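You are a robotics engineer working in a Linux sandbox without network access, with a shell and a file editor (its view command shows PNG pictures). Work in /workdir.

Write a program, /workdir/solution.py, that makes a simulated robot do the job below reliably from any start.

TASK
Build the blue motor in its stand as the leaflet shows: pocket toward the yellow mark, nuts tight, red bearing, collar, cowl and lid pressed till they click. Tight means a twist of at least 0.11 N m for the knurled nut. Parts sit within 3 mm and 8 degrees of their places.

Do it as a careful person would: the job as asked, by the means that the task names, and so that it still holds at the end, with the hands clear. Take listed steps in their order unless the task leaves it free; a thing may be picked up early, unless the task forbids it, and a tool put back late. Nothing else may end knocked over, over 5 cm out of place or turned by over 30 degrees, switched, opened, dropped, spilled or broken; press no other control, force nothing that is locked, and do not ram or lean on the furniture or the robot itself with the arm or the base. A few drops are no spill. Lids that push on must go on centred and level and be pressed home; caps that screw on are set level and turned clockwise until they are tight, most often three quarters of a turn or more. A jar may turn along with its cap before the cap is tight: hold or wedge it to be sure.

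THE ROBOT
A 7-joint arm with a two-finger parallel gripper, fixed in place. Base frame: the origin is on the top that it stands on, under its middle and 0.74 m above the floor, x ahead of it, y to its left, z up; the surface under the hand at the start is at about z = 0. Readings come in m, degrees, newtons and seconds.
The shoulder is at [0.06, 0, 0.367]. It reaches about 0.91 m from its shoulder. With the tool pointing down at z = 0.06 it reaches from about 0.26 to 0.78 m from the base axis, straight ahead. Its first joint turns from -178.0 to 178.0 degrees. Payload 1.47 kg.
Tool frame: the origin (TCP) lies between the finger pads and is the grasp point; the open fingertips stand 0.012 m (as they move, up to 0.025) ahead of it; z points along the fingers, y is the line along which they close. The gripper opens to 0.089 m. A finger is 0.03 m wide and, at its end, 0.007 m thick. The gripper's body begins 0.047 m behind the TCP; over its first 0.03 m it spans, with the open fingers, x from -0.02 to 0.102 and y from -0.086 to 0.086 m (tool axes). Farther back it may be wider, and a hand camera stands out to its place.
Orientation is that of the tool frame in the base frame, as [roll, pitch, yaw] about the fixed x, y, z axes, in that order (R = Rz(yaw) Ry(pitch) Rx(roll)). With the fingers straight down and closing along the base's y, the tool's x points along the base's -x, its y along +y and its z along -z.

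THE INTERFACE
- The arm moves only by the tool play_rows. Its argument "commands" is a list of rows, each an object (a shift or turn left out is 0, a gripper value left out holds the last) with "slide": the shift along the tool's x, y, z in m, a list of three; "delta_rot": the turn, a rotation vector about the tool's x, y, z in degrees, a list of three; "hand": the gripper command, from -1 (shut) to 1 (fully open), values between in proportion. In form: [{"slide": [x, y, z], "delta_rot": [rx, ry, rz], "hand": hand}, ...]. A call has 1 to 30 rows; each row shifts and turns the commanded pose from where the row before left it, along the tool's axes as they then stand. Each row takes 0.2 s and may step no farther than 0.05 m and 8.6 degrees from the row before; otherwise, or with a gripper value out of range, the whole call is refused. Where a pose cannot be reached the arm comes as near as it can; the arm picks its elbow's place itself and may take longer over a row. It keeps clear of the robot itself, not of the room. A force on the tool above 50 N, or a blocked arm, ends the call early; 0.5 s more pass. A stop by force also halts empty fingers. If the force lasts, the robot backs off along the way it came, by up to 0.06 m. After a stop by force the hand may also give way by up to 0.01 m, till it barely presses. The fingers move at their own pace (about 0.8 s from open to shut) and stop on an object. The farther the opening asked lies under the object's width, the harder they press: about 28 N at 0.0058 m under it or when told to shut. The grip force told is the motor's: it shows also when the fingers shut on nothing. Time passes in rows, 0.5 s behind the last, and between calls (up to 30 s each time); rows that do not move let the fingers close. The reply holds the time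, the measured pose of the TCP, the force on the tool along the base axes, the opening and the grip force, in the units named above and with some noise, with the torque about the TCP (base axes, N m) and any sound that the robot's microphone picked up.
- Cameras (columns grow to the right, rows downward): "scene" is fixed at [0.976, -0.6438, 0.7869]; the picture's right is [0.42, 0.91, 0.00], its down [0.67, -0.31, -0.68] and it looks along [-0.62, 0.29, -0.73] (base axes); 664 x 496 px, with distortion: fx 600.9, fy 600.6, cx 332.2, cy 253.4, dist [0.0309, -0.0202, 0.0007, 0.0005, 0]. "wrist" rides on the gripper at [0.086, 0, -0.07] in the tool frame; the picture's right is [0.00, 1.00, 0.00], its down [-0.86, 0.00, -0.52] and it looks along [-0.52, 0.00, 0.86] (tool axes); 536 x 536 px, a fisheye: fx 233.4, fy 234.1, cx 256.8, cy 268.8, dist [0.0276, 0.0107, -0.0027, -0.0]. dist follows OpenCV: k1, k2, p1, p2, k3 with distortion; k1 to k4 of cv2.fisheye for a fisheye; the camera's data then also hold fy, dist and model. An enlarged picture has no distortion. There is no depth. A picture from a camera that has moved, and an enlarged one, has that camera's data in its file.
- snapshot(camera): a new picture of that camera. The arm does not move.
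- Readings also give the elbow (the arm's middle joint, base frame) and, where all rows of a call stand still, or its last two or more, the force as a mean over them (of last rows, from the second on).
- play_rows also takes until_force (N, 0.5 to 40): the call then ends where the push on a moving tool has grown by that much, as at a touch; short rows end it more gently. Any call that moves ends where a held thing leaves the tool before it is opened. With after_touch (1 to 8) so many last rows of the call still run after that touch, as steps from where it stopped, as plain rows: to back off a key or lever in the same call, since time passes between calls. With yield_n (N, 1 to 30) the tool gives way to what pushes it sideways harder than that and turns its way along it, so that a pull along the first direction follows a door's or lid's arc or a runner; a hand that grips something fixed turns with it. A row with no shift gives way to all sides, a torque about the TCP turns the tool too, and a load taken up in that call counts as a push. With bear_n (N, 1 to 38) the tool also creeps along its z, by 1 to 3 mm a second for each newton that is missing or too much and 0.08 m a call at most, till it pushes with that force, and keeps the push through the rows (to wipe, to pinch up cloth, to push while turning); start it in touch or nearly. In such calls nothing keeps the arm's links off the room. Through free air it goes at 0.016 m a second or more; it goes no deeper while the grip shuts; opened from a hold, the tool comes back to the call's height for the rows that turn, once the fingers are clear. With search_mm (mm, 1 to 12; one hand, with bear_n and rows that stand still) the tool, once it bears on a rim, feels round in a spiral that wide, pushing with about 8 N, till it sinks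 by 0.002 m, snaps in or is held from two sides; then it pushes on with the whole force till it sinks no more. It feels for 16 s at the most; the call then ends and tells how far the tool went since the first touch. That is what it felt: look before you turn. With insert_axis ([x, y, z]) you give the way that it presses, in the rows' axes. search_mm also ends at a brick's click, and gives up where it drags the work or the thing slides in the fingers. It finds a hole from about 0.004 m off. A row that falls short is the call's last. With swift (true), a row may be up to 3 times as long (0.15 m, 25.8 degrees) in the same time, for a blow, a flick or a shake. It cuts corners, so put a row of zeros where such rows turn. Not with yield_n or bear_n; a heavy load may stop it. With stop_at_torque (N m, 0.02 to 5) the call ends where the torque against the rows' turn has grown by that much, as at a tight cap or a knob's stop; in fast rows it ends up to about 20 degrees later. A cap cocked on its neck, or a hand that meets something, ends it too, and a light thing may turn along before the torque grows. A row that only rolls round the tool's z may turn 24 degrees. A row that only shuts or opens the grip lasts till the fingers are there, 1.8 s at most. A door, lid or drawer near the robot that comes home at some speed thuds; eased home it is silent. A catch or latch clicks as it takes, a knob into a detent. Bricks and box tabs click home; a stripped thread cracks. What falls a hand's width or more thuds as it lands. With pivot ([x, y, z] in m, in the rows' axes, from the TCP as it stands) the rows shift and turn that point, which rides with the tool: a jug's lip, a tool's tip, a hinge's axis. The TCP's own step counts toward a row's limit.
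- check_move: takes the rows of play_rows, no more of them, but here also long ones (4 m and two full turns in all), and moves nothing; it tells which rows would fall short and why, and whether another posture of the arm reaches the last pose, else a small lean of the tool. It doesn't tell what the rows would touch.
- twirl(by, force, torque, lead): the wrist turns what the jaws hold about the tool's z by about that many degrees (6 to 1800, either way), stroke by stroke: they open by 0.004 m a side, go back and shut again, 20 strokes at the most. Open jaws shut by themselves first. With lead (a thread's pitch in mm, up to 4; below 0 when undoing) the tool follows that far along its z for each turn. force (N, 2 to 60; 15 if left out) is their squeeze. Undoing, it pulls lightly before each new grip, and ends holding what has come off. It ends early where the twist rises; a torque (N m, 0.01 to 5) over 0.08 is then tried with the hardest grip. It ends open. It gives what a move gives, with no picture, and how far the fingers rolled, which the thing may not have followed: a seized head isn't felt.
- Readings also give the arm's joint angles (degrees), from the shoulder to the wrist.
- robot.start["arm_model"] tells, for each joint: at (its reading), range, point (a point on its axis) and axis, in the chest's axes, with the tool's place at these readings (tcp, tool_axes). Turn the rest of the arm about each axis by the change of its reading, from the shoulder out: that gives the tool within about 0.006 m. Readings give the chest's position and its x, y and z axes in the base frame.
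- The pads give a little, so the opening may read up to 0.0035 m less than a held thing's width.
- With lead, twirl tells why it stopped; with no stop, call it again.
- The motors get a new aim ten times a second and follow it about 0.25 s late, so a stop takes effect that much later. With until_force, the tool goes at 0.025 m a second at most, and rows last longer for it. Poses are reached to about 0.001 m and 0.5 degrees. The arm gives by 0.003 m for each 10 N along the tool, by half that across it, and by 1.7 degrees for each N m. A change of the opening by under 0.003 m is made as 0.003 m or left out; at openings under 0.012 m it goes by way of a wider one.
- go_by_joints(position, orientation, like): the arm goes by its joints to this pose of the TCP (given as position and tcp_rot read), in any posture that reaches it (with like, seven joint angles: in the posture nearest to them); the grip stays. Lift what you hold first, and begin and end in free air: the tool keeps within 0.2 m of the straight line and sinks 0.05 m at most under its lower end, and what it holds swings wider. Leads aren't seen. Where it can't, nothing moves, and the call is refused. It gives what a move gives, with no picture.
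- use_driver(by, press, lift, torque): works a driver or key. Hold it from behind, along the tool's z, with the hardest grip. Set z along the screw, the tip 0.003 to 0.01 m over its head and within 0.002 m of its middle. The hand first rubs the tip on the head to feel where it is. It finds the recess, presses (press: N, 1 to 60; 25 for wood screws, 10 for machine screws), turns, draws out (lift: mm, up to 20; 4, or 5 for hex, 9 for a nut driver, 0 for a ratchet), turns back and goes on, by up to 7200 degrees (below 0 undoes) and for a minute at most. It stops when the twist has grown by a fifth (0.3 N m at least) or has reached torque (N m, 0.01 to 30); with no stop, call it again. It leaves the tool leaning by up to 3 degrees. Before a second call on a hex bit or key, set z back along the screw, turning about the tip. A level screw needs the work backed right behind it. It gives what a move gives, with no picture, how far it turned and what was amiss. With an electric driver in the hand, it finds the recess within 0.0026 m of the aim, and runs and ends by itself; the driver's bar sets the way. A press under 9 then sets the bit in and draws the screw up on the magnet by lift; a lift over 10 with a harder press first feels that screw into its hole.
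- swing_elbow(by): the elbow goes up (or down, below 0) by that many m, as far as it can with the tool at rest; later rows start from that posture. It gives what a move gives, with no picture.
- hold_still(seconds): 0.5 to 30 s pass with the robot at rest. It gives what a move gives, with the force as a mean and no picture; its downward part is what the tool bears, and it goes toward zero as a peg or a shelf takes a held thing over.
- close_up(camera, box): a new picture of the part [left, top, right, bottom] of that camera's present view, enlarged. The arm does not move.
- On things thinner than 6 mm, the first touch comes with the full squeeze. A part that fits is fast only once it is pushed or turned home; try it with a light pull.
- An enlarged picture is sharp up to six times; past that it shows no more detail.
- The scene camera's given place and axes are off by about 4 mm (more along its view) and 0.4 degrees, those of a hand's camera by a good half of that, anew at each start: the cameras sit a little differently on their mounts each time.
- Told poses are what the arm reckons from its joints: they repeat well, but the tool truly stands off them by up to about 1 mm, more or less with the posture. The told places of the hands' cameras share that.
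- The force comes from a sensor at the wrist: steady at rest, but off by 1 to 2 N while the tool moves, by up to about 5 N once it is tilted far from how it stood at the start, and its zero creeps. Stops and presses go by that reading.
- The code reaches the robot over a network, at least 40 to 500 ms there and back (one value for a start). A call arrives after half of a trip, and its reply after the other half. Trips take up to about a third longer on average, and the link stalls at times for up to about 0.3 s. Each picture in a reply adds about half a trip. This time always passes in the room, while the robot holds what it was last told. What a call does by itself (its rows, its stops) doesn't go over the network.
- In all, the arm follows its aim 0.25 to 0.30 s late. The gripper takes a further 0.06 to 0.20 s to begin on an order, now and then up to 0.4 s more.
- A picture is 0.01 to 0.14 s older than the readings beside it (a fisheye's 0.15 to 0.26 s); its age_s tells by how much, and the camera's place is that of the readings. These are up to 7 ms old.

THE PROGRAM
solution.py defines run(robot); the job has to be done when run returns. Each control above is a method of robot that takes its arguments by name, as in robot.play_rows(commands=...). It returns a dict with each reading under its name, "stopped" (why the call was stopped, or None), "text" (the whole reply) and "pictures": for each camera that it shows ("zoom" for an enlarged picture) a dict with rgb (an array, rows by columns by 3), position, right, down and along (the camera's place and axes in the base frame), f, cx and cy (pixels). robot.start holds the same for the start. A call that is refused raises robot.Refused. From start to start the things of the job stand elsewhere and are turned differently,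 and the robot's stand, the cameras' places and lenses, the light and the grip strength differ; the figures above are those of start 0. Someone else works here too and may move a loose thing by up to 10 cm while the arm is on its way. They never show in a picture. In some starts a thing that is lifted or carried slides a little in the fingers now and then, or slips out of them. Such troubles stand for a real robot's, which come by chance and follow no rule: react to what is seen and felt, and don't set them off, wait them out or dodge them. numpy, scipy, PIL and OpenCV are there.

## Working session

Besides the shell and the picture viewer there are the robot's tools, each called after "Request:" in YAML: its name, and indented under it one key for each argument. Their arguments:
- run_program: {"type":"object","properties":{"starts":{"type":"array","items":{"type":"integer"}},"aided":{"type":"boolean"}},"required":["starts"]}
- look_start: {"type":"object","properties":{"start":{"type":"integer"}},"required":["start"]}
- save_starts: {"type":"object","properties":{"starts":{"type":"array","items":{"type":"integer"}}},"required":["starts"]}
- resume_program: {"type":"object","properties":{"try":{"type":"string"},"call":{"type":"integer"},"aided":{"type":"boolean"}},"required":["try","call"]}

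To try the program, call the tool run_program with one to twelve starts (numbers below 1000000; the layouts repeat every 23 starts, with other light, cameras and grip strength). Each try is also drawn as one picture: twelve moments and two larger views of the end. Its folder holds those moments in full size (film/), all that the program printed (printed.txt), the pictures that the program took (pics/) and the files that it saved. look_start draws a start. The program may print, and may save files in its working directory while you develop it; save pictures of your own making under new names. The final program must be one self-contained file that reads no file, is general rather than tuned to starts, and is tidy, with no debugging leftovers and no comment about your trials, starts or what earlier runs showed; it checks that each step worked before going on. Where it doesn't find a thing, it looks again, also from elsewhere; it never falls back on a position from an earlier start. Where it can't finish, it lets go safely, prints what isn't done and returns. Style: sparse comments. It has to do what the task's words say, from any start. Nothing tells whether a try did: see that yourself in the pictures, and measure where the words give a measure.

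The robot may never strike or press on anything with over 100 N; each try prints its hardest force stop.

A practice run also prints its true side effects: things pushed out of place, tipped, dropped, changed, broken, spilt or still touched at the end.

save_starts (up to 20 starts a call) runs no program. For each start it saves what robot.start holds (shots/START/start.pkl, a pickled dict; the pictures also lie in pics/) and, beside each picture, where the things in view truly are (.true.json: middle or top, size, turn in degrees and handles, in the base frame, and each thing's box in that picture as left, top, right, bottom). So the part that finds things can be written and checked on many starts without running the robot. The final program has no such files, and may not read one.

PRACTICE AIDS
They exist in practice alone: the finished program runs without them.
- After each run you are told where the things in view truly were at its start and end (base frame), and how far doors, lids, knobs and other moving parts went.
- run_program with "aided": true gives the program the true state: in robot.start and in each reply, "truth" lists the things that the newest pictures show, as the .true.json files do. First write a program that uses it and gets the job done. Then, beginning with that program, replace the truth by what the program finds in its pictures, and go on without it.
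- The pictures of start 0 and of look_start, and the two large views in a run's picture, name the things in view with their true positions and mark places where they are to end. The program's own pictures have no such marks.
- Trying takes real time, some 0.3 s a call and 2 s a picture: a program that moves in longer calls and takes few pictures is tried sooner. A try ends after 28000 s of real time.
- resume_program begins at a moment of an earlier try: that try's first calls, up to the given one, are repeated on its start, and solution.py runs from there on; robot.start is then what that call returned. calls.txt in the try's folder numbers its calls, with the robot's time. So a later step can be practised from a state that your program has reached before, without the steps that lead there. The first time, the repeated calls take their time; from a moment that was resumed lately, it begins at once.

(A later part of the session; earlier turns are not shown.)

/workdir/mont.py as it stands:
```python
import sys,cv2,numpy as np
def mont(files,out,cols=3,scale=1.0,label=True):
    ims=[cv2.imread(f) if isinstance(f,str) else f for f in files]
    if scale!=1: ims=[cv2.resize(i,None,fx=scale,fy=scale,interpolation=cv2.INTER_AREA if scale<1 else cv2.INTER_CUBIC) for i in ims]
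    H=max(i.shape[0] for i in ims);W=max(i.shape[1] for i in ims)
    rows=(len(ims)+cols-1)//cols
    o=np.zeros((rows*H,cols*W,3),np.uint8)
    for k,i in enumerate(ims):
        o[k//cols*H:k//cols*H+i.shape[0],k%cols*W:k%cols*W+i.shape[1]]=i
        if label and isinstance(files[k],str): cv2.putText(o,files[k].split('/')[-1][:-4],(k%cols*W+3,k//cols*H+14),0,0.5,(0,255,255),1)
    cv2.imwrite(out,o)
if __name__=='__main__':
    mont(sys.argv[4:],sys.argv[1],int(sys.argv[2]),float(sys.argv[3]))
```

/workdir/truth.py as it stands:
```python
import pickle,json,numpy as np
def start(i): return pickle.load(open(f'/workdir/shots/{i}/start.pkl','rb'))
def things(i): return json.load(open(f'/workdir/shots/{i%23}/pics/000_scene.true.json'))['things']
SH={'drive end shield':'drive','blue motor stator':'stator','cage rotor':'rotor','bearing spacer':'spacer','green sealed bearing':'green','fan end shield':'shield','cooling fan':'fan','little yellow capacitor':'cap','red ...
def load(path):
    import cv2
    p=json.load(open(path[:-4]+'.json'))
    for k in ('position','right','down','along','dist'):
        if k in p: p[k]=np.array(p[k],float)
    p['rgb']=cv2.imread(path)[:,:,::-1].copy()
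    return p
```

View /workdir/v/a.png

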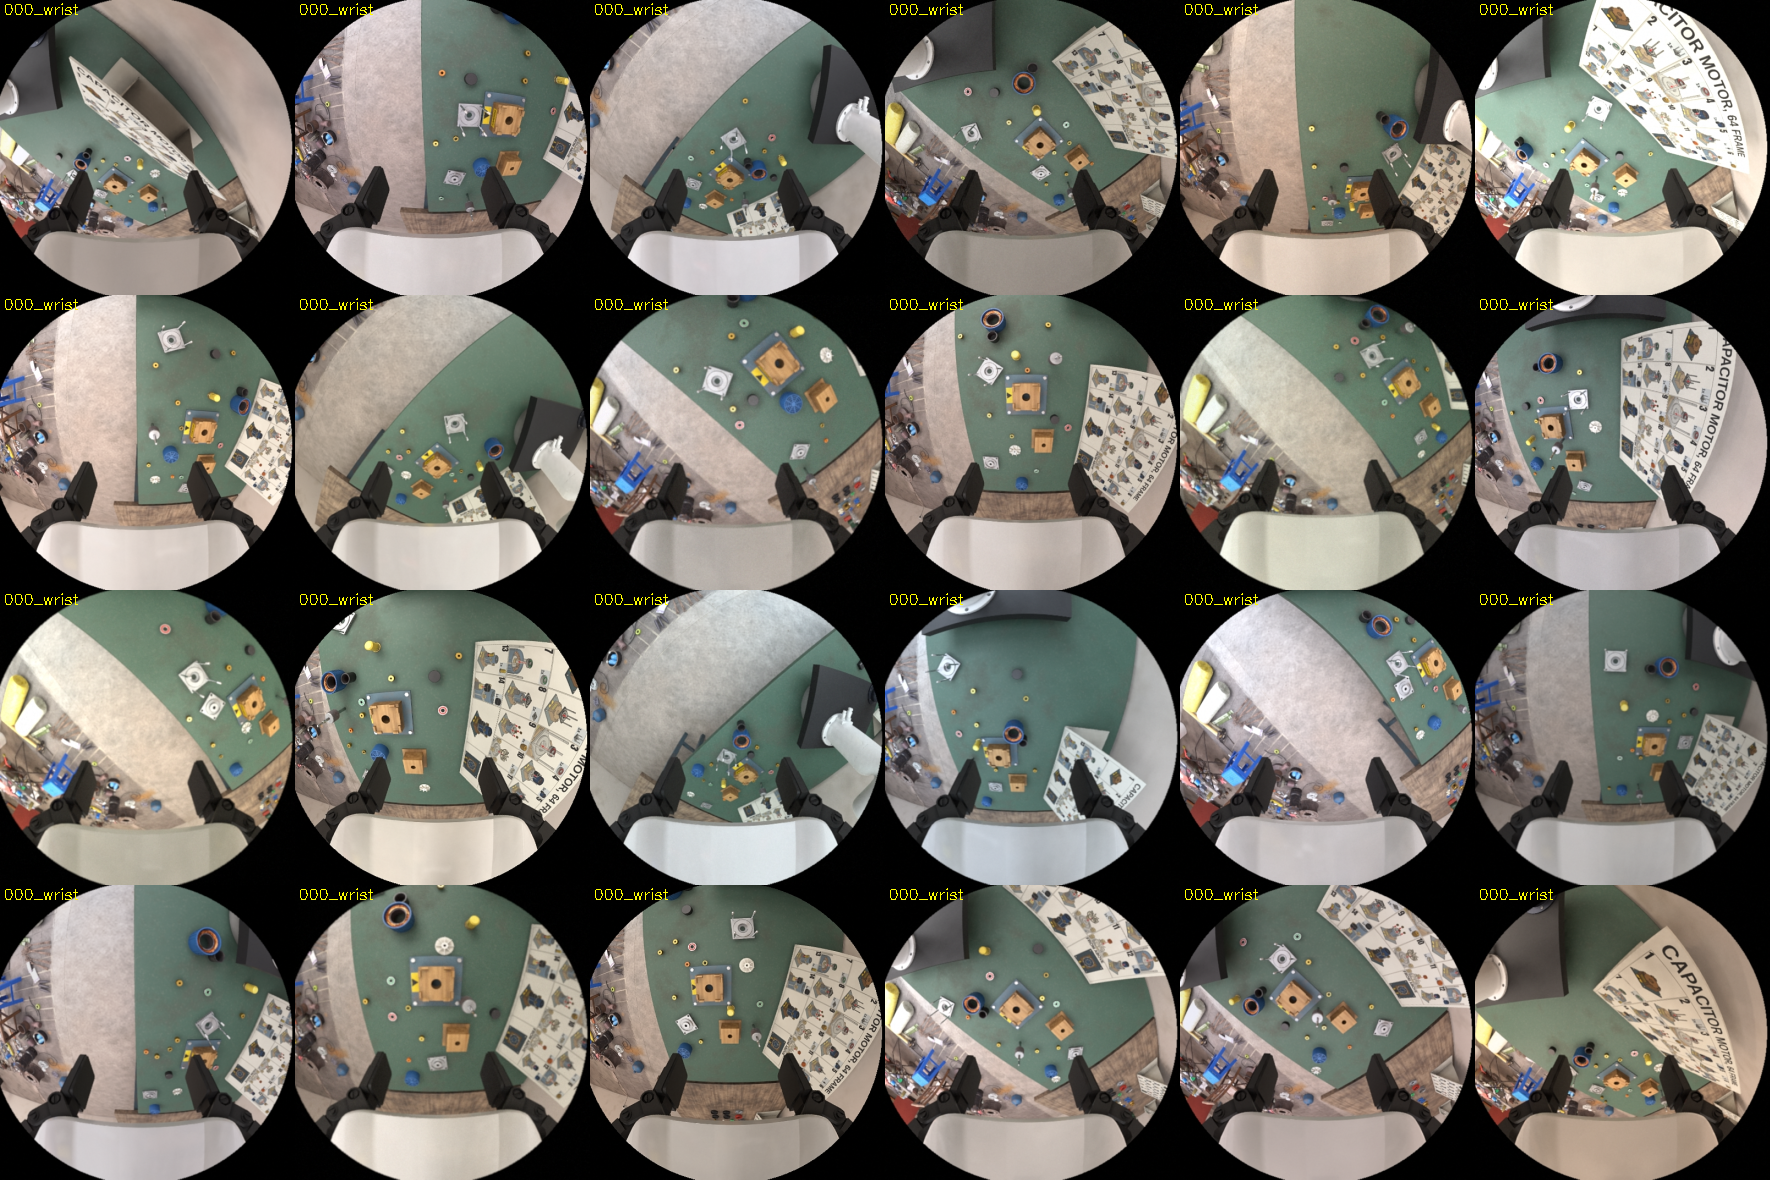

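```bash
cd /workdir; mkdir -p src; cat > src/a_head.py <<'E'
"""Builds the capacitor motor of the leaflet in its stand.

Lengths are in metres and angles in degrees, except in the part drawings, which are in millimetres.
"""
from dataclasses import dataclass, field

import cv2
import numpy as np
from scipy.optimize import least_squares
from scipy.spatial.transform import Rotation

MM = 0.001
UP = np.array([0.0, 0.0, 1.0])


def turn(axis, degrees):
    c, s = np.cos(np.radians(degrees)), np.sin(np.radians(degrees))
    i, j = {"x": (1, 2), "y": (2, 0), "z": (0, 1)}[axis]
    m = np.eye(3)
    m[i, i] = m[j, j] = c
    m[i, j], m[j, i] = -s, s
    return m


def wrap(degrees, period=360.0):
    return (degrees + period / 2) % period - period / 2


def toward(degrees):
    return np.array([np.cos(np.radians(degrees)), np.sin(np.radians(degrees)), 0.0])


def bearing(v):
    return float(np.degrees(np.arctan2(v[1], v[0])))


def at_height(p, z):
    return np.array([p[0], p[1], z], float)


def apart(a, b):
    return float(np.hypot(a[0] - b[0], a[1] - b[1]))
E
cat > src/b_view.py <<'E'
BENCH_GREEN = np.array([92.0, 122.0, 104.0])


def colour_gain(rgb):
    """Gain that gives the green bench top its reference colour."""
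    px = cv2.blur(rgb, (3, 3)).reshape(-1, 3).astype(float)
    r, g, b = px.T
    green = px[(g > 1.04 * r) & (g > b) & (g > 40) & (g < 1.9 * r) & (g < 1.6 * b)]
    return BENCH_GREEN / np.median(green, axis=0) if len(green) > 500 else np.ones(3)


class View:
    """A picture with its camera. mount holds the camera's true shift and turn, in its own axes."""

    def __init__(self, picture, gain, mount=np.zeros(6)):
        self.picture = picture
        self.rgb = picture["rgb"].astype(np.float32) * np.float32(gain)
        self.set_mount(mount)

    def set_mount(self, mount):
        told = np.array([self.picture[k] for k in ("right", "down", "along")], float).T
        self.origin = self.picture["position"] + told @ mount[:3]
        self.axes = told @ Rotation.from_rotvec(mount[3:]).as_matrix()

    def project(self, points):
        return project(self.picture, (np.asarray(points) - self.origin) @ self.axes)

    def sample(self, uv):
        uv = np.clip(uv, -10, 1e4).astype(np.float32)
        return cv2.remap(self.rgb, uv[..., 0], uv[..., 1], cv2.INTER_LINEAR)

    def holds(self, uv, border=2):
        h, w = self.rgb.shape[:2]
        return (uv[..., 0] > border) & (uv[..., 0] < w - 1 - border) & (uv[..., 1] > border) & (uv[..., 1] < h - 1 - border)

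    def plan(self, grid, z):
        """The picture as seen from straight above, true for things at height z."""
        return self.sample(self.project(grid.points(z)))


def project(lens, q):
    x, y, z = np.moveaxis(q, -1, 0)
    if lens.get("model") == "fisheye":
        r = np.hypot(x, y) + 1e-12
        t = np.arctan2(r, z)
        t = t * np.polyval([*lens["dist"][::-1], 1], t * t)
        x, y = x / r * t, y / r * t
    else:
        x, y = x / np.maximum(z, 1e-3), y / np.maximum(z, 1e-3)
        if lens.get("model") == "radial":
            k1, k2, _, _, k3 = lens["dist"]
            grow = np.polyval([k3, k2, k1, 1], np.minimum(x * x + y * y, 1.0))
            x, y = x * grow, y * grow
    return np.stack([lens["f"] * x + lens["cx"], lens.get("fy", lens["f"]) * y + lens["cy"]], -1)


class Grid:
    """A level raster round a middle, turned by yaw."""

    def __init__(self, middle, half_x, half_y, cell, yaw=0.0):
        self.cell = cell
        x, y = np.meshgrid(*(np.arange(-round(h / cell), round(h / cell) + 1) * cell for h in (half_x, half_y)))
        self.xy = np.stack([x, y], -1) @ turn("z", yaw)[:2, :2].T + np.asarray(middle)[:2]

    def points(self, z):
        return np.dstack([self.xy, np.full(self.xy.shape[:2], z)])

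    def ring_mean(self, image, inner, outer):
        n = int(outer / self.cell + 1)
        r = np.hypot(*np.mgrid[-n:n + 1, -n:n + 1]) * self.cell
        kernel = np.clip((outer - r) / self.cell + 0.5, 0, 1)
        if inner > 0:
            kernel *= np.clip((r - inner) / self.cell + 0.5, 0, 1)
        return cv2.filter2D(image.astype(np.float32), -1, np.float32(kernel / kernel.sum()))

    def peaks(self, score, floor, spacing, count=8):
        score, found = score.copy(), []
        while len(found) < count and score.max() > floor:
            i = np.unravel_index(score.argmax(), score.shape)
            found.append((float(score[i]), self.xy[i].copy()))
            score[np.linalg.norm(self.xy - self.xy[i], axis=-1) < spacing] = -np.inf
        return found
E
cat > t1.py <<'E'
exec(open('src/a_head.py').read()); exec(open('src/b_view.py').read())
from truth import *
res={}
for i in range(43):
    s=start(i);out=[]
    G=Grid([0.45,0],0.5,0.75,0.002)
    for c in ('scene','wrist'):
        p=s['pictures'][c];g=colour_gain(p['rgb']);v=View(p,g)
        r,gg,b=np.moveaxis(v.plan(G,0.04)+1,-1,0)
        wood=(r>1.13*gg)&(r<1.7*gg)&(gg>1.2*b)&(gg<2.1*b)&(r>90)
        sc=G.ring_mean(wood,0.015,0.038)-G.ring_mean(wood,0.062,0.075)-0.5*G.ring_mean(wood,0,0.008)
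        pk=G.peaks(sc,0.2,0.07,3)
        out.append(c+str(g.round(2))+' '.join('%.2f(%.3f,%.3f)'%(a,*b) for a,b in pk))
    print(i,*out)
E
python3 t1.py
```

```text
0 scene[0.91 0.99 0.96]0.95(0.390,-0.234) 0.56(0.546,-0.168) 0.21(-0.050,0.316) wrist[1.01 1.09 1.05]0.98(0.394,-0.226) 0.62(0.556,-0.164) 0.45(0.676,-0.680)
1 scene[1.05 1.11 1.09]0.96(0.446,0.274) 0.45(0.494,0.412) 0.23(0.564,0.422) wrist[0.97 1.03 0.96]0.93(0.440,0.264) 0.40(0.496,0.402) 0.37(0.868,0.056)
2 scene[1.16 1.22 1.18]0.96(0.546,0.124) 0.55(0.704,0.186) 0.28(0.158,0.670) wrist[1.06 1.14 1.09]0.96(0.550,0.124) 0.43(0.464,0.750) 0.42(0.688,0.184)
3 scene[1.12 1.18 1.07]0.98(0.158,-0.394) 0.65(0.316,-0.460) wrist[1.   1.03 0.9 ]0.99(0.152,-0.410) 0.47(0.288,-0.478) 0.30(0.596,0.318)
4 scene[1.1  1.21 1.17]0.89(0.360,0.340) 0.46(0.452,0.500) 0.21(0.334,-0.668) wrist[1.06 1.21 1.2 ]0.94(0.368,0.334) 0.65(0.438,0.494) 0.45(0.842,0.194)
5 scene[1.03 1.1  1.11]0.88(0.440,-0.210) 0.39(0.600,-0.146) 0.36(0.076,0.512) wrist[1.   1.08 1.06]0.40(0.438,-0.276) 0.32(0.366,-0.736) 0.31(0.810,0.750)
6 scene[0.99 1.21 1.22]0.99(0.368,0.192) 0.53(0.440,0.352) 0.31(0.868,0.270) wrist[0.76 0.84 0.79]0.59(0.950,-0.368) 0.44(0.792,0.226) 0.37(0.892,-0.328)
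7 scene[1.06 1.09 1.07]0.93(0.442,-0.134) 0.46(0.606,-0.072) 0.37(0.894,-0.458) wrist[0.93 1.07 1.07]0.97(0.444,-0.128) 0.46(0.604,-0.070) 0.43(0.706,-0.606)
8 scene[1.02 1.17 1.16]0.89(0.454,0.328) 0.47(0.544,0.478) 0.25(0.118,0.750) wrist[1.07 1.22 1.2 ]0.69(0.434,0.324) 0.40(0.496,0.482) 0.38(0.552,-0.584)
9 scene[1.03 1.05 0.99]0.82(0.502,-0.130) 0.61(0.950,-0.444) 0.45(0.648,-0.080) wrist[0.98 1.05 0.95]1.00(0.500,-0.126) 0.45(0.640,-0.070) 0.45(0.692,-0.544)
10 scene[1.08 1.1  1.06]0.71(0.330,-0.292) 0.38(0.456,-0.366) 0.30(0.850,0.200) wrist[0.98 1.   0.95]0.99(0.338,-0.300) 0.42(0.478,-0.362) 0.26(0.148,-0.334)
11 scene[1.1  1.26 1.3 ]0.90(0.554,0.018) 0.50(0.706,0.084) 0.36(0.184,0.626) wrist[1.33 1.49 1.46]1.00(0.542,0.024) 0.46(0.704,0.086) 0.40(0.752,-0.410)
12 scene[0.98 0.98 0.92]0.79(0.304,0.468) 0.39(0.370,0.594) 0.37(0.804,0.500) wrist[1.06 1.06 0.98]1.00(0.302,0.476) 0.47(0.364,0.614) 0.42(0.762,0.260)
13 scene[1.05 1.13 1.09]0.99(0.450,-0.174) 0.68(0.608,-0.112) wrist[0.92 1.01 0.96]0.92(0.448,-0.176) 0.42(0.482,-0.676) 0.35(0.614,-0.160)
14 scene[1.19 1.3  1.28]0.67(0.438,-0.124) 0.36(0.674,-0.142) 0.34(0.208,0.750) wrist[0.95 1.05 1.03]0.98(0.442,-0.128) 0.50(0.572,-0.750) 0.36(0.562,-0.680)
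15 scene[0.95 1.06 1.06]0.94(0.454,-0.226) 0.46(0.612,-0.158) 0.30(0.080,0.516) wrist[0.9  1.03 1.02]0.45(0.726,-0.512) 0.39(0.596,-0.162)
16 scene[1.1  1.16 1.11]0.93(0.454,-0.130) 0.46(0.622,-0.088) 0.38(0.174,0.536) wrist[1.   1.15 1.12]0.86(0.450,-0.124) 0.42(0.494,-0.750) 0.30(0.492,-0.680)
17 scene[0.99 1.12 1.09]0.97(0.300,0.334) 0.49(0.366,0.490) wrist[1.1 1.2 1.2]0.99(0.300,0.330) 0.47(0.366,0.470) 0.41(0.950,-0.436)
18 scene[1.02 1.09 1.05]0.99(0.234,0.408) 0.62(0.300,0.564) wrist[0.94 1.04 1.02]0.98(0.228,0.406) 0.47(0.608,0.280) 0.43(0.272,0.548)
19 scene[0.99 1.09 1.08]0.93(0.512,0.336) 0.49(0.580,0.492) 0.21(0.568,0.378) wrist[0.89 1.   0.95]0.55(0.536,0.494) 0.41(0.494,0.322) 0.40(0.778,0.308)
20 scene[1.11 1.18 1.12]0.78(0.488,-0.014) 0.38(0.644,0.058) 0.27(0.724,-0.014) wrist[1.02 1.13 1.06]0.99(0.496,-0.028) 0.46(0.660,0.038) 0.45(0.704,-0.560)
21 scene[1.26 1.3  1.22]0.95(0.328,-0.372) 0.56(0.482,-0.440) 0.27(0.498,0.262) wrist[1.06 1.15 1.09]0.94(0.332,-0.370) 0.44(0.458,-0.438)
22 scene[0.98 1.06 1.06]0.92(0.368,0.336) 0.42(0.438,0.460) wrist[1.05 1.17 1.14]0.56(0.370,0.336) 0.53(0.950,-0.382) 0.51(0.436,0.492)
23 scene[1.23 1.37 1.37]0.93(0.406,-0.224) 0.49(0.560,-0.162) wrist[0.88 1.05 1.08]0.63(0.398,-0.224) 0.49(0.394,-0.748) 0.30(0.526,-0.178)
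24 scene[0.95 1.07 1.06]0.93(0.446,0.272) 0.47(0.516,0.412) 0.38(-0.050,0.596) wrist[0.64 0.71 0.68]0.47(0.950,-0.320) 0.44(0.770,0.248) 0.36(0.486,0.418)
25 scene[1.01 1.09 1.09]0.81(0.554,0.124) 0.43(0.734,0.162) wrist[0.91 1.04 1.04]0.97(0.546,0.122) 0.47(0.736,-0.476) 0.42(0.488,-0.750)
26 scene[1.05 1.15 1.17]0.83(0.164,-0.416) 0.45(0.320,-0.510) 0.26(0.244,0.460) wrist[0.93 1.03 1.03]0.94(0.154,-0.412) 0.47(0.288,-0.480)
27 scene[0.95 1.03 1.01]0.88(0.354,0.332) 0.44(0.418,0.488) 0.20(0.420,0.356) wrist[0.94 1.04 1.  ]0.99(0.372,0.332) 0.49(0.442,0.488) 0.46(0.868,0.168)
28 scene[0.96 1.09 1.08]0.97(0.458,-0.232) 0.58(0.614,-0.168) 0.21(0.232,0.264) wrist[0.95 1.08 1.04]0.88(0.452,-0.226) 0.48(0.610,-0.168) 0.47(0.718,-0.680)
29 scene[1.14 1.23 1.21]0.98(0.364,0.196) 0.71(0.434,0.352) wrist[0.97 1.04 1.05]0.97(0.374,0.186) 0.48(0.438,0.318) 0.38(0.878,-0.124)
30 scene[1.15 1.18 1.11]0.95(0.442,-0.132) 0.46(0.608,-0.072) 0.23(0.878,-0.474) wrist[0.92 1.02 0.93]0.48(0.662,-0.440) 0.45(0.610,-0.068) 0.43(0.436,-0.122)
31 scene[1.02 1.1  1.16]0.84(0.446,0.342) 0.48(0.508,0.498) wrist[0.84 0.92 0.95]0.94(0.440,0.338) 0.45(0.876,-0.002) 0.41(0.504,0.470)
32 scene[1.05 1.15 1.17]0.96(0.518,-0.130) 0.46(0.670,-0.066) 0.31(0.076,0.470) wrist[0.89 1.   0.98]0.71(0.496,-0.124) 0.50(0.656,-0.066) 0.45(0.680,-0.420)
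33 scene[1.24 1.26 1.17]0.95(0.332,-0.300) 0.49(0.486,-0.364) 0.38(-0.026,0.448) wrist[1.14 1.15 1.11]0.90(0.336,-0.304) 0.39(0.468,-0.376)
34 scene[1.02 1.16 1.13]0.95(0.550,0.022) 0.53(0.710,0.082) 0.27(0.310,0.534) wrist[1.08 1.1  0.99]0.99(0.550,0.022) 0.44(0.652,-0.350) 0.41(0.686,0.084)
35 scene[0.98 1.05 1.01]0.99(0.298,0.466) 0.52(0.368,0.624) 0.21(0.238,0.244) wrist[0.88 0.94 0.87]0.93(0.298,0.474) 0.44(0.368,0.604) 0.41(0.892,0.112)
36 scene[1.   1.05 0.99]0.99(0.446,-0.180) 0.65(0.606,-0.118) wrist[1.19 1.3  1.22]0.95(0.446,-0.178) 0.43(0.590,-0.746) 0.37(0.576,-0.114)
37 scene[1.11 1.18 1.09]0.95(0.444,-0.132) 0.51(0.602,-0.070) 0.26(0.046,0.416) wrist[1.   1.12 1.06]0.43(0.504,-0.670) 0.42(0.448,-0.128) 0.31(0.770,0.498)
38 scene[0.89 0.97 0.97]0.61(0.442,-0.220) 0.34(0.582,-0.178) 0.33(0.874,-0.564) wrist[1.   1.12 1.11]0.99(0.448,-0.226) 0.53(0.608,-0.168) 0.45(0.686,-0.620)
39 scene[1.28 1.33 1.28]0.92(0.440,-0.122) 0.51(0.596,-0.058) 0.29(0.052,0.530) wrist[1.06 1.21 1.2 ]0.67(0.446,-0.120) 0.61(0.608,-0.062) 0.46(0.716,-0.538)
40 scene[1.08 1.18 1.16]0.81(0.306,0.330) 0.43(0.374,0.464) 0.31(0.830,0.442) wrist[0.96 1.06 1.01]0.92(0.300,0.330) 0.50(0.372,0.484) 0.45(0.854,-0.306)
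41 scene[0.93 1.03 1.04]0.97(0.226,0.398) 0.57(0.296,0.554) 0.20(0.354,0.596) wrist[0.98 1.12 1.06]0.56(0.226,0.408) 0.53(0.282,0.554) 0.50(0.950,-0.352)
42 scene[1.03 1.14 1.16]0.93(0.508,0.324) 0.50(0.574,0.482) wrist[0.81 0.99 1.01]0.44(0.490,0.320) 0.41(0.532,0.492) 0.37(0.714,0.232)
```

```bash
cd /workdir; cat > src/d_arm.py <<'E'
SHOULDER = np.array([0.06, 0.0, 0.367])
JAW_SPAN = 0.0888
FLIP = np.diag([1.0, -1.0, -1.0])


def azimuth(p):
    return bearing(np.asarray(p)[:2] - SHOULDER[:2])


def tip_reach(opening):
    """How far the fingertips stand ahead of the TCP: they swing on 55 mm links."""
    return np.sqrt(0.055 ** 2 - (opening / 2 - 0.009) ** 2) - 0.030


@dataclass
class Pose:
    """The TCP at p, the camera's side toward heading, the fingers tilted toward heading."""
    p: np.ndarray
    heading: float
    tilt: float = 0.0

    @property
    def axes(self):
        return turn("z", self.heading) @ FLIP @ turn("y", self.tilt)

    @property
    def roll(self):
        """About the angle of the last joint."""
        return wrap(self.heading - azimuth(self.p))

    def shifted(self, by):
        return Pose(self.p + by, self.heading, self.tilt)

    def at(self, z):
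        return Pose(at_height(self.p, z), self.heading, self.tilt)

    def way_to(self, goal, step=0.04):
        """Poses on the way to goal; long ways bend round the base, and the last joint never passes its end."""
        length = np.linalg.norm(goal.p - self.p)
        swing = azimuth(goal.p) - azimuth(self.p)
        spin = swing + goal.roll - self.roll
        n = int(max(length * 1.1 / step, np.hypot(spin, goal.tilt - self.tilt) / 8)) + 1
        poses = []
        for t in np.arange(1, n + 1) / n:
            p = self.p + t * (goal.p - self.p)
            if abs(swing) > 15:
                r = (1 - t) * apart(self.p, SHOULDER) + t * apart(goal.p, SHOULDER)
                p = at_height(SHOULDER + r * toward(azimuth(self.p) + t * swing), p[2])
            poses.append(Pose(p, self.heading + t * spin, self.tilt + t * (goal.tilt - self.tilt)))
        return poses


class Arm:
    def __init__(self, robot):
        self.robot = robot
        self.note(robot.start, lost_aim=True)

    def note(self, reply, lost_aim=False):
        self.reply = reply
        self.p = np.array(reply["position"])
        self.axes = Rotation.from_euler("xyz", reply["tcp_rot"], degrees=True).as_matrix()
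        self.opening = reply["grip_width"]
        if lost_aim or reply["stopped"]:
            self.aim = (self.p, self.axes)
        return reply

    @property
    def pose(self):
        heading = bearing(self.axes[:, 1]) + 90
        return Pose(self.p, heading, np.degrees(np.arctan2(self.axes[2, 0], -self.axes[2, 2])))

    def follow(self, poses, opening=None, **options):
        for first in range(0, len(poses), 28):
            rows = []
            for pose in poses[first:first + 28]:
                p, axes = self.aim
                rows.append({"slide": (axes.T @ (pose.p - p)).tolist(),
                             "delta_rot": Rotation.from_matrix(axes.T @ pose.axes).as_rotvec(degrees=True).tolist()})
                self.aim = (pose.p, pose.axes)
            if opening is not None:
                rows[0]["hand"] = 2 * opening / JAW_SPAN - 1
            if self.note(self.robot.play_rows(commands=rows, **options))["stopped"]:
                return False
        return True

    def move(self, *goals, step=0.04, **options):
        poses = [self.pose]
        for goal in goals:
            poses += poses[-1].way_to(goal, step)
        return self.follow(poses[1:], **options)

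    def rest(self, seconds=0.5):
        return self.note(self.robot.hold_still(seconds=seconds))

    def elbow_out(self):
        return float(np.cross(toward(azimuth(self.p)), np.array(self.reply["elbow"]) - SHOULDER)[2])

    def raise_elbow(self):
        if abs(self.elbow_out()) > 0.05:
            self.note(self.robot.swing_elbow(by=0.2), lost_aim=True)
E
cat > src/gather.py <<'E'
CAM=np.array([0.0874,0,-0.0708]); CAX=np.array([[0,1.,0],[-0.8555,0,-0.5179],[-0.5179,0,0.8555]]).T
def run(robot):
    a=Arm(robot); lens=robot.start['pictures']['wrist']
    log=[]
    def zoom(P,rad,tag):
        q=(P-a.p-a.axes@CAM)@(a.axes@CAX)
        u,v=project(lens,q); h=max(44.7,233*rad/np.linalg.norm(q))
        u,v=np.clip([u,v],h,535-h)
        r=robot.close_up(camera='wrist',box=[u-h,v-h,u+h,v+h])
        log.append((tag,P.tolist(),a.p.tolist(),a.axes.tolist(),r['pictures']['zoom']))
        return r['pictures']['zoom']
    best=[]
    G=Grid([0.45,0],0.5,0.75,0.002)
    for c in ('scene','wrist'):
        p=robot.start['pictures'][c];g=colour_gain(p['rgb']);v=View(p,g)
        r,gg,b=np.moveaxis(v.plan(G,0.04)+1,-1,0)
        wood=(r>1.13*gg)&(r<1.7*gg)&(gg>1.2*b)&(gg<2.1*b)&(r>90)
        best+=G.peaks(G.ring_mean(wood,0.015,0.038)-G.ring_mean(wood,0.062,0.075)-0.5*G.ring_mean(wood,0,0.008),0.2,0.07,3)
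    S=at_height(max(best,key=lambda x:x[0])[1],0.04); az=azimuth(S)
    e0=a.elbow_out(); a.raise_elbow(); print('elbow',e0,a.elbow_out(),a.reply['joint angles'])
    def go(*ps):
        ok=a.move(*ps); e=a.elbow_out()
        if not ok or abs(e)>0.05 or np.linalg.norm(a.p-ps[-1].p)>0.003: print('go',ps[-1],ok,e,a.reply['joint angles'],a.reply['stopped'],a.p)
        a.raise_elbow(); a.rest()
    top=at_height(S-0.087*toward(az),0.36)
    go(a.pose.at(0.36),Pose(top,az+np.clip(a.pose.roll,-120,120)),Pose(top,az))
    sn=robot.snapshot(camera='wrist')['pictures']['wrist']; log.append(('snap',S.tolist(),a.p.tolist(),a.axes.tolist(),sn))
    g=colour_gain(sn['rgb'])
    v=View(zoom(S,0.14,'top'),g); G=Grid(S,0.09,0.09,0.001)
    r,gg,b=np.moveaxis(v.plan(G,0.04)+1,-1,0)
    wood=(r>1.13*gg)&(r<1.7*gg)&(gg>1.2*b)&(gg<2.1*b)&(r>90)
    S=at_height(G.peaks(G.ring_mean(wood,0.015,0.038)-G.ring_mean(wood,0.062,0.075)-0.5*G.ring_mean(wood,0,0.008),0.2,0.07,1)[0][1],0.04)
    r,gg,b=np.moveaxis(v.plan(G,0.004)+1,-1,0)
    yel=(gg>0.8*r)&(gg>1.7*b)&(r>130)
    d=(G.xy-S[:2])
    def sc(t):
        e=toward(t)[:2];n=np.array([-e[1],e[0]])
        return yel[(abs(d@e-0.055)<0.008)&(abs(d@n)<0.025)].mean()
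    yaw=max(range(-180,180,3),key=sc)+90
    print('stand',S,yaw)
    X,Y=toward(yaw),toward(yaw+90)
    for dx in (-0.27,0.0,0.27):
        c=at_height(S+dx*X,0); h=azimuth(c); rr=np.clip(apart(c,SHOULDER)-0.06,0.24,0.68)
        go(Pose(at_height(SHOULDER+rr*toward(h),0.36),h))
        for dy in (-0.11,0.11): zoom(c+dy*Y,0.2,'survey')
    for dh,off,z in ((-100,0.087,0.17),(-100,0.0,0.17),(0,0.087,0.17),(0,0.0,0.17),(100,0.087,0.17),(100,0.0,0.17)):
        go(Pose(at_height(S-off*toward(az+dh),z),az+dh)); zoom(S-[0,0,0.02],0.085,'cal')
    for t in sorted(robot.start['truth'],key=lambda t:azimuth(t['centre'])):
        c=at_height(t['centre'],t['foot_top_z'][1]*0.7); h=azimuth(c); rr=np.clip(apart(c,SHOULDER)-0.07,0.24,0.69)
        go(Pose(at_height(SHOULDER+rr*toward(h),0.165),h)); zoom(c,max(t['size'])*0.75,t['name'])
    import pickle; pickle.dump((S,yaw,g,log),open('gather.pkl','wb'))
E
cat src/a_head.py src/b_view.py src/d_arm.py src/gather.py > solution.py
```

```text
(no output)
```

Request:
run_program:
  starts: [0,6,42]
  aided: true

```text
start 0: the program ran to its end; ended at 128 s after 85 calls; force stops 0; side effects: none; picture: runs/011_start0/film.png
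truly, at the start (base frame, m): drive end shield middle [0.232, -0.139, 0.04], turned 130.0 degrees; blue motor stator middle [0.117, -0.186, 0.025], turned -27.0 degrees; cage rotor middle [0.388, -0.349, 0.064], turned -56.0 degrees; bearing spacer middle [0.622, -0.367, 0.004], turned -162.0 degrees; green sealed bearing middle [0.708, -0.28, 0.004], turned 99.0 degrees; fan end shield middle [0.7, -0.354, 0.009], turned -89.0 degrees; cooling fan middle [0.468, -0.056, 0.006], turned -32.0 degrees; little yellow capacitor middle [0.503, -0.25, 0.022], turned 134.0 degrees; red sealed bearing middle [0.46, -0.371, 0.004], turned -106.0 degrees; knurled nut middle [0.487, -0.313, 0.007], turned -172.0 degrees; knurled nut middle [0.277, -0.411, 0.007], turned 16.0 degrees; knurled nut middle [0.532, -0.424, 0.007], turned -74.0 degrees; knurled nut middle [0.141, -0.415, 0.007], turned -118.0 degrees; fan collar middle [0.323, -0.165, 0.004], turned 43.0 degrees; blue fan cowl middle [0.571, -0.299, 0.018], turned -66.0 degrees; pocket lid middle [0.285, -0.31, 0.009], turned 15.0 degrees
truly, at the end (base frame, m): drive end shield middle [0.232, -0.139, 0.04], turned 130.0 degrees; blue motor stator middle [0.117, -0.186, 0.025], turned -27.0 degrees; cage rotor middle [0.388, -0.349, 0.064], turned -56.0 degrees; bearing spacer middle [0.622, -0.367, 0.004], turned -162.0 degrees; green sealed bearing middle [0.708, -0.28, 0.004], turned 99.0 degrees; fan end shield middle [0.7, -0.354, 0.009], turned -89.0 degrees; cooling fan middle [0.468, -0.056, 0.006], turned -32.0 degrees; little yellow capacitor middle [0.503, -0.25, 0.022], turned 134.0 degrees; red sealed bearing middle [0.46, -0.371, 0.004], turned -106.0 degrees; knurled nut middle [0.487, -0.313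, 0.007], turned -172.0 degrees; knurled nut middle [0.277, -0.411, 0.007], turned 16.0 degrees; knurled nut middle [0.532, -0.424, 0.007], turned -74.0 degrees; knurled nut middle [0.141, -0.415, 0.007], turned -118.0 degrees; fan collar middle [0.323, -0.165, 0.004], turned 43.0 degrees; blue fan cowl middle [0.571, -0.299, 0.018], turned -66.0 degrees; pocket lid middle [0.285, -0.31, 0.009], turned 15.0 degrees
elbow 0.03692212039811335 0.03692212039811335 [-60.9, -14.3, 28.9, 125.4, 7.5, 67.4, 144.3]
stand [ 0.402 -0.226  0.04 ] 0
go Pose(p=array([ 0.1328524 , -0.22867559,  0.36      ]), heading=-72.32894963800798, tilt=0.0) True -0.20101337554586438 [-22.3, -61.8, -33.0, 148.4, -28.8, 89.2, 33.5] None [ 0.1323 -0.229   0.3603]
go Pose(p=array([ 0.35194229, -0.19292093,  0.36      ]), heading=-33.45747429956313, tilt=0.0) True -0.1013023768956971 [10.1, -31.0, -36.2, 134.2, -18.6, 72.8, 17.3] None [ 0.3526 -0.1923  0.3597]
go Pose(p=array([ 0.13032048, -0.22946684,  0.165     ]), heading=-72.96223220437436, tilt=0.0) True -0.0796630877875026 [-47.0, -32.5, -34.4, 172.8, -29.1, 38.4, 19.3] None [ 0.13   -0.2303  0.1654]

start 6: the program ran to its end; ended at 81 s after 83 calls; force stops 0; side effects: none; picture: runs/011_start6/film.png
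truly, at the start (base frame, m): drive end shield middle [0.3, 0.063, 0.04], turned -145.0 degrees; blue motor stator middle [0.178, 0.053, 0.025], turned 42.0 degrees; cage rotor middle [0.197, 0.151, 0.064], turned -139.0 degrees; bearing spacer middle [0.286, 0.228, 0.004], turned -64.0 degrees; green sealed bearing middle [0.456, 0.128, 0.004], turned 6.0 degrees; fan end shield middle [0.595, 0.362, 0.009], turned -134.0 degrees; cooling fan middle [0.698, 0.424, 0.006], turned 107.0 degrees; little yellow capacitor middle [0.531, 0.423, 0.022], turned 87.0 degrees; red sealed bearing middle [0.257, 0.002, 0.004], turned 58.0 degrees; knurled nut middle [0.23, 0.094, 0.007], turned 23.0 degrees; knurled nut middle [0.283, -0.056, 0.007], turned 95.0 degrees; knurled nut middle [0.369, 0.032, 0.007], turned -48.0 degrees; knurled nut middle [0.301, 0.296, 0.007], turned -27.0 degrees; fan collar middle [0.507, 0.175, 0.004], turned 164.0 degrees; blue fan cowl middle [0.588, 0.51, 0.018], turned -49.0 degrees; pocket lid middle [0.382, -0.045, 0.009], turned -62.0 degrees
truly, at the end (base frame, m): drive end shield middle [0.3, 0.063, 0.04], turned -145.0 degrees; blue motor stator middle [0.178, 0.053, 0.025], turned 42.0 degrees; cage rotor middle [0.197, 0.151, 0.064], turned -139.0 degrees; bearing spacer middle [0.286, 0.228, 0.004], turned -64.0 degrees; green sealed bearing middle [0.456, 0.128, 0.004], turned 6.0 degrees; fan end shield middle [0.595, 0.362, 0.009], turned -134.0 degrees; cooling fan middle [0.698, 0.424, 0.006], turned 107.0 degrees; little yellow capacitor middle [0.531, 0.423, 0.022], turned 87.0 degrees; red sealed bearing middle [0.257, 0.002, 0.004], turned 58.0 degrees; knurled nut middle [0.23, 0.094, 0.007], turned 23.0 degrees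; knurled nut middle [0.283, -0.056, 0.007], turned 95.0 degrees; knurled nut middle [0.369, 0.032, 0.007], turned -48.0 degrees; knurled nut middle [0.301, 0.296, 0.007], turned -27.0 degrees; fan collar middle [0.507, 0.175, 0.004], turned 164.0 degrees; blue fan cowl middle [0.588, 0.51, 0.018], turned -49.0 degrees; pocket lid middle [0.382, -0.045, 0.009], turned -62.0 degrees
elbow 0.0019107714134694968 0.0019107714134694968 [50.5, -2.8, 6.6, 121.1, 0.4, 61.6, -123.1]
go Pose(p=array([0.29417033, 0.14597631, 0.36      ]), heading=31.938448916671888, tilt=0.0) True 0.08169820927467042 [7.8, -43.0, 18.6, 145.7, 13.0, 76.3, -13.5] None [0.2944 0.146  0.3597]
stand [0.368 0.198 0.04 ] 45

start 42: the program ran to its end; ended at 129 s after 82 calls; force stops 0; side effects: none; picture: runs/011_start42/film.png
truly, at the start (base frame, m): drive end shield middle [0.484, 0.125, 0.04], turned 118.0 degrees; blue motor stator middle [0.369, 0.22, 0.025], turned -130.0 degrees; cage rotor middle [0.643, 0.571, 0.064], turned 169.0 degrees; bearing spacer middle [0.409, 0.349, 0.004], turned -150.0 degrees; green sealed bearing middle [0.62, 0.404, 0.004], turned -30.0 degrees; fan end shield middle [0.609, 0.239, 0.009], turned -117.0 degrees; cooling fan middle [0.464, 0.518, 0.006], turned -23.0 degrees; little yellow capacitor middle [0.395, 0.452, 0.022], turned 100.0 degrees; red sealed bearing middle [0.377, 0.401, 0.004], turned -106.0 degrees; knurled nut middle [0.44, 0.253, 0.007], turned 146.0 degrees; knurled nut middle [0.731, 0.277, 0.007], turned -77.0 degrees; knurled nut middle [0.385, 0.298, 0.007], turned 36.0 degrees; knurled nut middle [0.685, 0.26, 0.007], turned 69.0 degrees; fan collar middle [0.672, 0.392, 0.004], turned 60.0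 degrees; blue fan cowl middle [0.712, 0.522, 0.018], turned -19.0 degrees; pocket lid middle [0.368, 0.083, 0.009], turned -45.0 degrees
truly, at the end (base frame, m): drive end shield middle [0.484, 0.125, 0.04], turned 118.0 degrees; blue motor stator middle [0.369, 0.22, 0.025], turned -130.0 degrees; cage rotor middle [0.643, 0.571, 0.064], turned 169.0 degrees; bearing spacer middle [0.409, 0.349, 0.004], turned -150.0 degrees; green sealed bearing middle [0.62, 0.404, 0.004], turned -30.0 degrees; fan end shield middle [0.609, 0.239, 0.009], turned -117.0 degrees; cooling fan middle [0.464, 0.518, 0.006], turned -23.0 degrees; little yellow capacitor middle [0.395, 0.452, 0.022], turned 100.0 degrees; red sealed bearing middle [0.377, 0.401, 0.004], turned -106.0 degrees; knurled nut middle [0.44, 0.253, 0.007], turned 146.0 degrees; knurled nut middle [0.731, 0.277, 0.007], turned -77.0 degrees; knurled nut middle [0.385, 0.298, 0.007], turned 36.0 degrees; knurled nut middle [0.685, 0.26, 0.007], turned 69.0 degrees; fan collar middle [0.672, 0.392, 0.004], turned 60.0 degrees; blue fan cowl middle [0.712, 0.522, 0.018], turned -19.0 degrees; pocket lid middle [0.368, 0.083, 0.009], turned -45.0 degrees
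elbow 0.013726895592488655 0.013726895592488655 [66.7, -22.5, 6.4, 143.9, 2.8, 58.5, -108.9]
stand [0.508 0.336 0.04 ] 45
```

```bash
cd /workdir; ls runs/*42/
```

```text
calls.txt
film
film.png
gather.pkl
pics
printed.txt
solution.py
```

```bash
cd /workdir; cat > src/c_edges.py <<'E'
# How the colour inside an edge differs from that outside; ANY takes each kind of change.
ANY = (0.0, 0.0, 0.0)
LIGHT, DARK = (0.58, 0.58, 0.58), (-0.58, -0.58, -0.58)
RED, GREEN, BLUE = (0.82, -0.41, -0.41), (-0.82, 0.41, -0.41), (-0.71, 0.0, 0.71)
YELLOW, WARM = (0.6, 0.45, -0.66), (0.9, 0.3, -0.3)


def less(tone):
    return tuple(-c for c in tone)


def circle(r, z, tone, x=0.0, y=0.0):
    """Edges are rows of place, outward direction and tone."""
    out = np.array([toward(a) for a in np.linspace(0, 360, int(np.clip(6 * r, 20, 72)), endpoint=False)])
    return np.hstack([(r * out + [x, y, z]) * MM, out, np.tile(tone, (len(out), 1))])


def side(x, y0, y1, z, tone, turns=(0, 90, 180, 270)):
    y = np.linspace(y0, y1, int(abs(y1 - y0) / 2) + 2)
    return np.array([[*turn("z", a) @ [x * MM, v * MM, z * MM], *toward(a), *tone] for a in turns for v in y])


def corners(offset):
    return [(offset, offset), (-offset, offset), (-offset, -offset), (offset, -offset)]


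def placed(edges, p, axes):
    return np.hstack([edges[:, :3] @ axes.T + p, edges[:, 3:6] @ axes.T, edges[:, 6:]])


def contrast(change, tone):
    signed = (change * tone).sum(-1)
    return np.where(np.any(tone != 0, -1), signed, np.linalg.norm(change, axis=-1))


def edge_strength(view, edges, gap=0.5 * MM):
    inner, outer = (view.project(edges[..., :3] + s * gap * edges[..., 3:6]) for s in (-1, 1))
    change = contrast(view.sample(inner) - view.sample(outer), edges[..., 6:])
    return (np.tanh(change / 30) * view.holds(inner)).mean(-1)


def find_edges(view, edges, reach):
    """For each edge point: the picture's edge next to it, its normal per mm, and whether there is one."""
    p, out = edges[:, :3], edges[:, 3:6]
    uv = view.project(p)
    along = view.project(p + MM * np.cross(UP, out)) - uv
    along /= np.linalg.norm(along, axis=1, keepdims=True)
    normal = along[:, ::-1] * [1, -1]
    per_mm = ((view.project(p + MM * out) - uv) * normal).sum(1, keepdims=True)
    normal *= np.sign(per_mm)
    per_mm = np.abs(per_mm)
    half = max(2.5, reach / MM * np.median(per_mm))
    s = np.arange(-int(2 * half) - 6, int(2 * half) + 7) / 2
    lines = uv[:, None] + s[:, None] * normal[:, None]
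    profile = sum(view.sample(lines + k * along[:, None]) for k in (-2, 0, 2)) / 3
    profile = cv2.GaussianBlur(profile, (7, 1), 1.5)
    change = contrast(profile[:, :-4] - profile[:, 4:], edges[:, None, 6:])
    s = s[2:-2]
    crest = (change[:, 1:-1] >= change[:, :-2]) & (change[:, 1:-1] > change[:, 2:]) & (np.abs(s[1:-1]) <= half)
    merit = crest * np.sqrt(np.maximum(change[:, 1:-1], 0)) * np.exp(-0.5 * (s[1:-1] / half) ** 2)
    i, rows = merit.argmax(1) + 1, np.arange(len(p))
    a, b, c = change[rows, i - 1], change[rows, i], change[rows, i + 1]
    offset = s[i] + 0.25 * (a - c) / np.minimum(a - 2 * b + c, -1e-6)
    good = (merit.max(1) > 0) & (b > 5) & view.holds(uv, half + 3)
    return uv + offset[:, None] * normal, normal / per_mm, good


def fit_edges(scene, start, reaches=(1.5, 0.8, 0.5), prior=None):
    """Moves the numbers that scene() turns into (view, edges) pairs till the edges lie on the pictures'.

    Gives the numbers and the share of edge points that were found in place.
    """
    x = np.array(start, float)
    for reach in reaches:
        found = [find_edges(view, edges, reach * MM) for view, edges in scene(x)]

        def misses(x):
            return np.concatenate([(((view.project(edges[:, :3]) - uv) * normal).sum(1))[good]
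                                   for (view, edges), (uv, normal, good) in zip(scene(x), found)])

        if len(misses(x)) < 8:
            return x, 0.0
        held = (lambda x: (x - start) * prior) if prior is not None else (lambda x: [])
        x = least_squares(lambda x: np.r_[misses(x), held(x)], x, loss="cauchy", f_scale=0.2 * reach,
                          x_scale="jac", max_nfev=15).x
    return x, float((np.abs(misses(x)) < 0.35).sum() / sum(len(good) for _, _, good in found))
E
cat > dev.py <<'E'
import glob,pickle,sys
for f in ('a_head','b_view','c_edges'): exec(open(f'/workdir/src/{f}.py').read())
from truth import *
from mont import mont
np.set_printoptions(precision=3,suppress=True,linewidth=150)
def draw(view,edges,s=1):
    im=np.clip(view.rgb,0,255).astype(np.uint8)[:,:,::-1].copy()
    if s!=1: im=cv2.resize(im,None,fx=s,fy=s,interpolation=cv2.INTER_CUBIC)
    for u,v in view.project(edges[:,:3]): cv2.circle(im,(int(((u+.5)*s-.5)*16),int(((v+.5)*s-.5)*16)),12,(255,0,255),-1,cv2.LINE_AA,4)
    return im
E
cat > t2.py <<'E'
from dev import *
def stand(g):
    zt,rh,hb,zb,rb,hp,zp,ht=g
    return np.vstack([circle(rh,zt,DARK),side(ht,-14,14,zt,WARM),side(hp,-45,45,zp,BLUE)]+[circle(rb,zb,LIGHT,*c) for c in corners(hb)])
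g0=[40,11.9,56,8,5.2,65,4,39.5]
for d in sorted(glob.glob('runs/011_*')):
    S,yaw,g,log=pickle.load(open(d+'/gather.pkl','rb'))
    V=[View(l[4],g) for l in log if l[0]=='cal']
    E=stand(g0)
    xs=[]
    for v in V:
        c=[(x,y) for x in np.arange(-8,8.1,1) for y in np.arange(-8,8.1,1)]
        sc=edge_strength(v,np.array([placed(E,at_height(S,0)+[x*MM,y*MM,0],turn('z',yaw)) for x,y in c]),1*MM)
        x0=np.r_[S[:2]*1000+c[sc.argmax()],yaw]
        x,q=fit_edges(lambda x:[(v,placed(E,at_height(x*MM,0),turn('z',x[2])))],x0,(2.5,1.5,0.8)); xs.append(x); print(x,round(q,2),sc.max().round(2))
    def scene(x):
        E=placed(stand(x[9:]) if len(x)>9 else stand(g0),at_height(x*MM,0),turn('z',x[2]))
        for v in V: v.set_mount(np.r_[x[3:6]*MM,np.radians(x[6:9])])
        return [(v,E) for v in V]
    x,q=fit_edges(scene,np.r_[np.mean(xs,0),np.zeros(6)],(4,3,2,1,0.5)); print(x,q)
    x,q=fit_edges(scene,np.r_[x,g0],(1,0.5),prior=np.r_[np.zeros(14),0,100,0]); print(x,q)
    mont([draw(*a) for a in scene(x)],'v/a.png',3)
    pickle.dump(np.r_[x[3:6]*MM,np.radians(x[6:9])],open(d+'/mount.pkl','wb'))
E
time python3 t2.py
```

```text
[ 397.156 -225.647    0.172] 0.64 0.69
[ 396.434 -226.025    0.096] 0.61 0.66
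[ 399.46  -226.024    0.195] 0.67 0.68
[ 400.122 -226.746    0.133] 0.63 0.71
[ 399.607 -223.823    0.155] 0.67 0.68
[ 400.187 -223.205    0.15 ] 0.65 0.69
[ 398.596 -224.893   -0.103   -0.798    0.268    0.869   -0.238   -0.078    0.269] 0.6043997017151379Traceback (most recent call last):
  File "/workdir/t2.py", line 21, in <module>
    x,q=fit_edges(scene,np.r_[x,g0],(1,0.5),prior=np.r_[np.zeros(14),0,100,0]); print(x,q)
        ~~~~~~~~~^^^^^^^^^^^^^^^^^^^^^^^^^^^^^^^^^^^^^^^^^^^^^^^^^^^^^^^^^^^^^
  File "<string>", line 84, in fit_edges
    return func(*args, **kwargs)
    result = trf(vector_fun.fun, vector_fun.jac, x0, f0, J0, lb, ub, ftol, xtol,
                 gtol, max_nfev, x_scale, loss_function, tr_solver,
                 tr_options.copy(), verbose, callback=callback_wrapped)
    return trf_no_bounds(
        fun, jac, x0, f0, J0, ftol, xtol, gtol, max_nfev, x_scale,
        loss_function, tr_solver, tr_options, verbose, callback=callback)
    f_new = fun(x_new)
    self._update_fun()
    ~~~~~~~~~~~~~~~~^^
    self.f = self.fun_wrapped(xp_copy(self.x))
             ~~~~~~~~~~~~~~~~^^^^^^^^^^^^^^^^^
    return np.atleast_1d(self.fun(x))
                         ~~~~~~~~^^^
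    return self.f(x, *self.args, **self.kwargs)
           ~~~~~~^^^^^^^^^^^^^^^^^^^^^^^^^^^^^^
  File "<string>", line 84, in <lambda>
  File "<string>", line 78, in misses
ValueError: operands could not be broadcast together with shapes (428,2) (447,2) 

real	0m2.717s
user	0m4.710s
sys	0m0.088s
```

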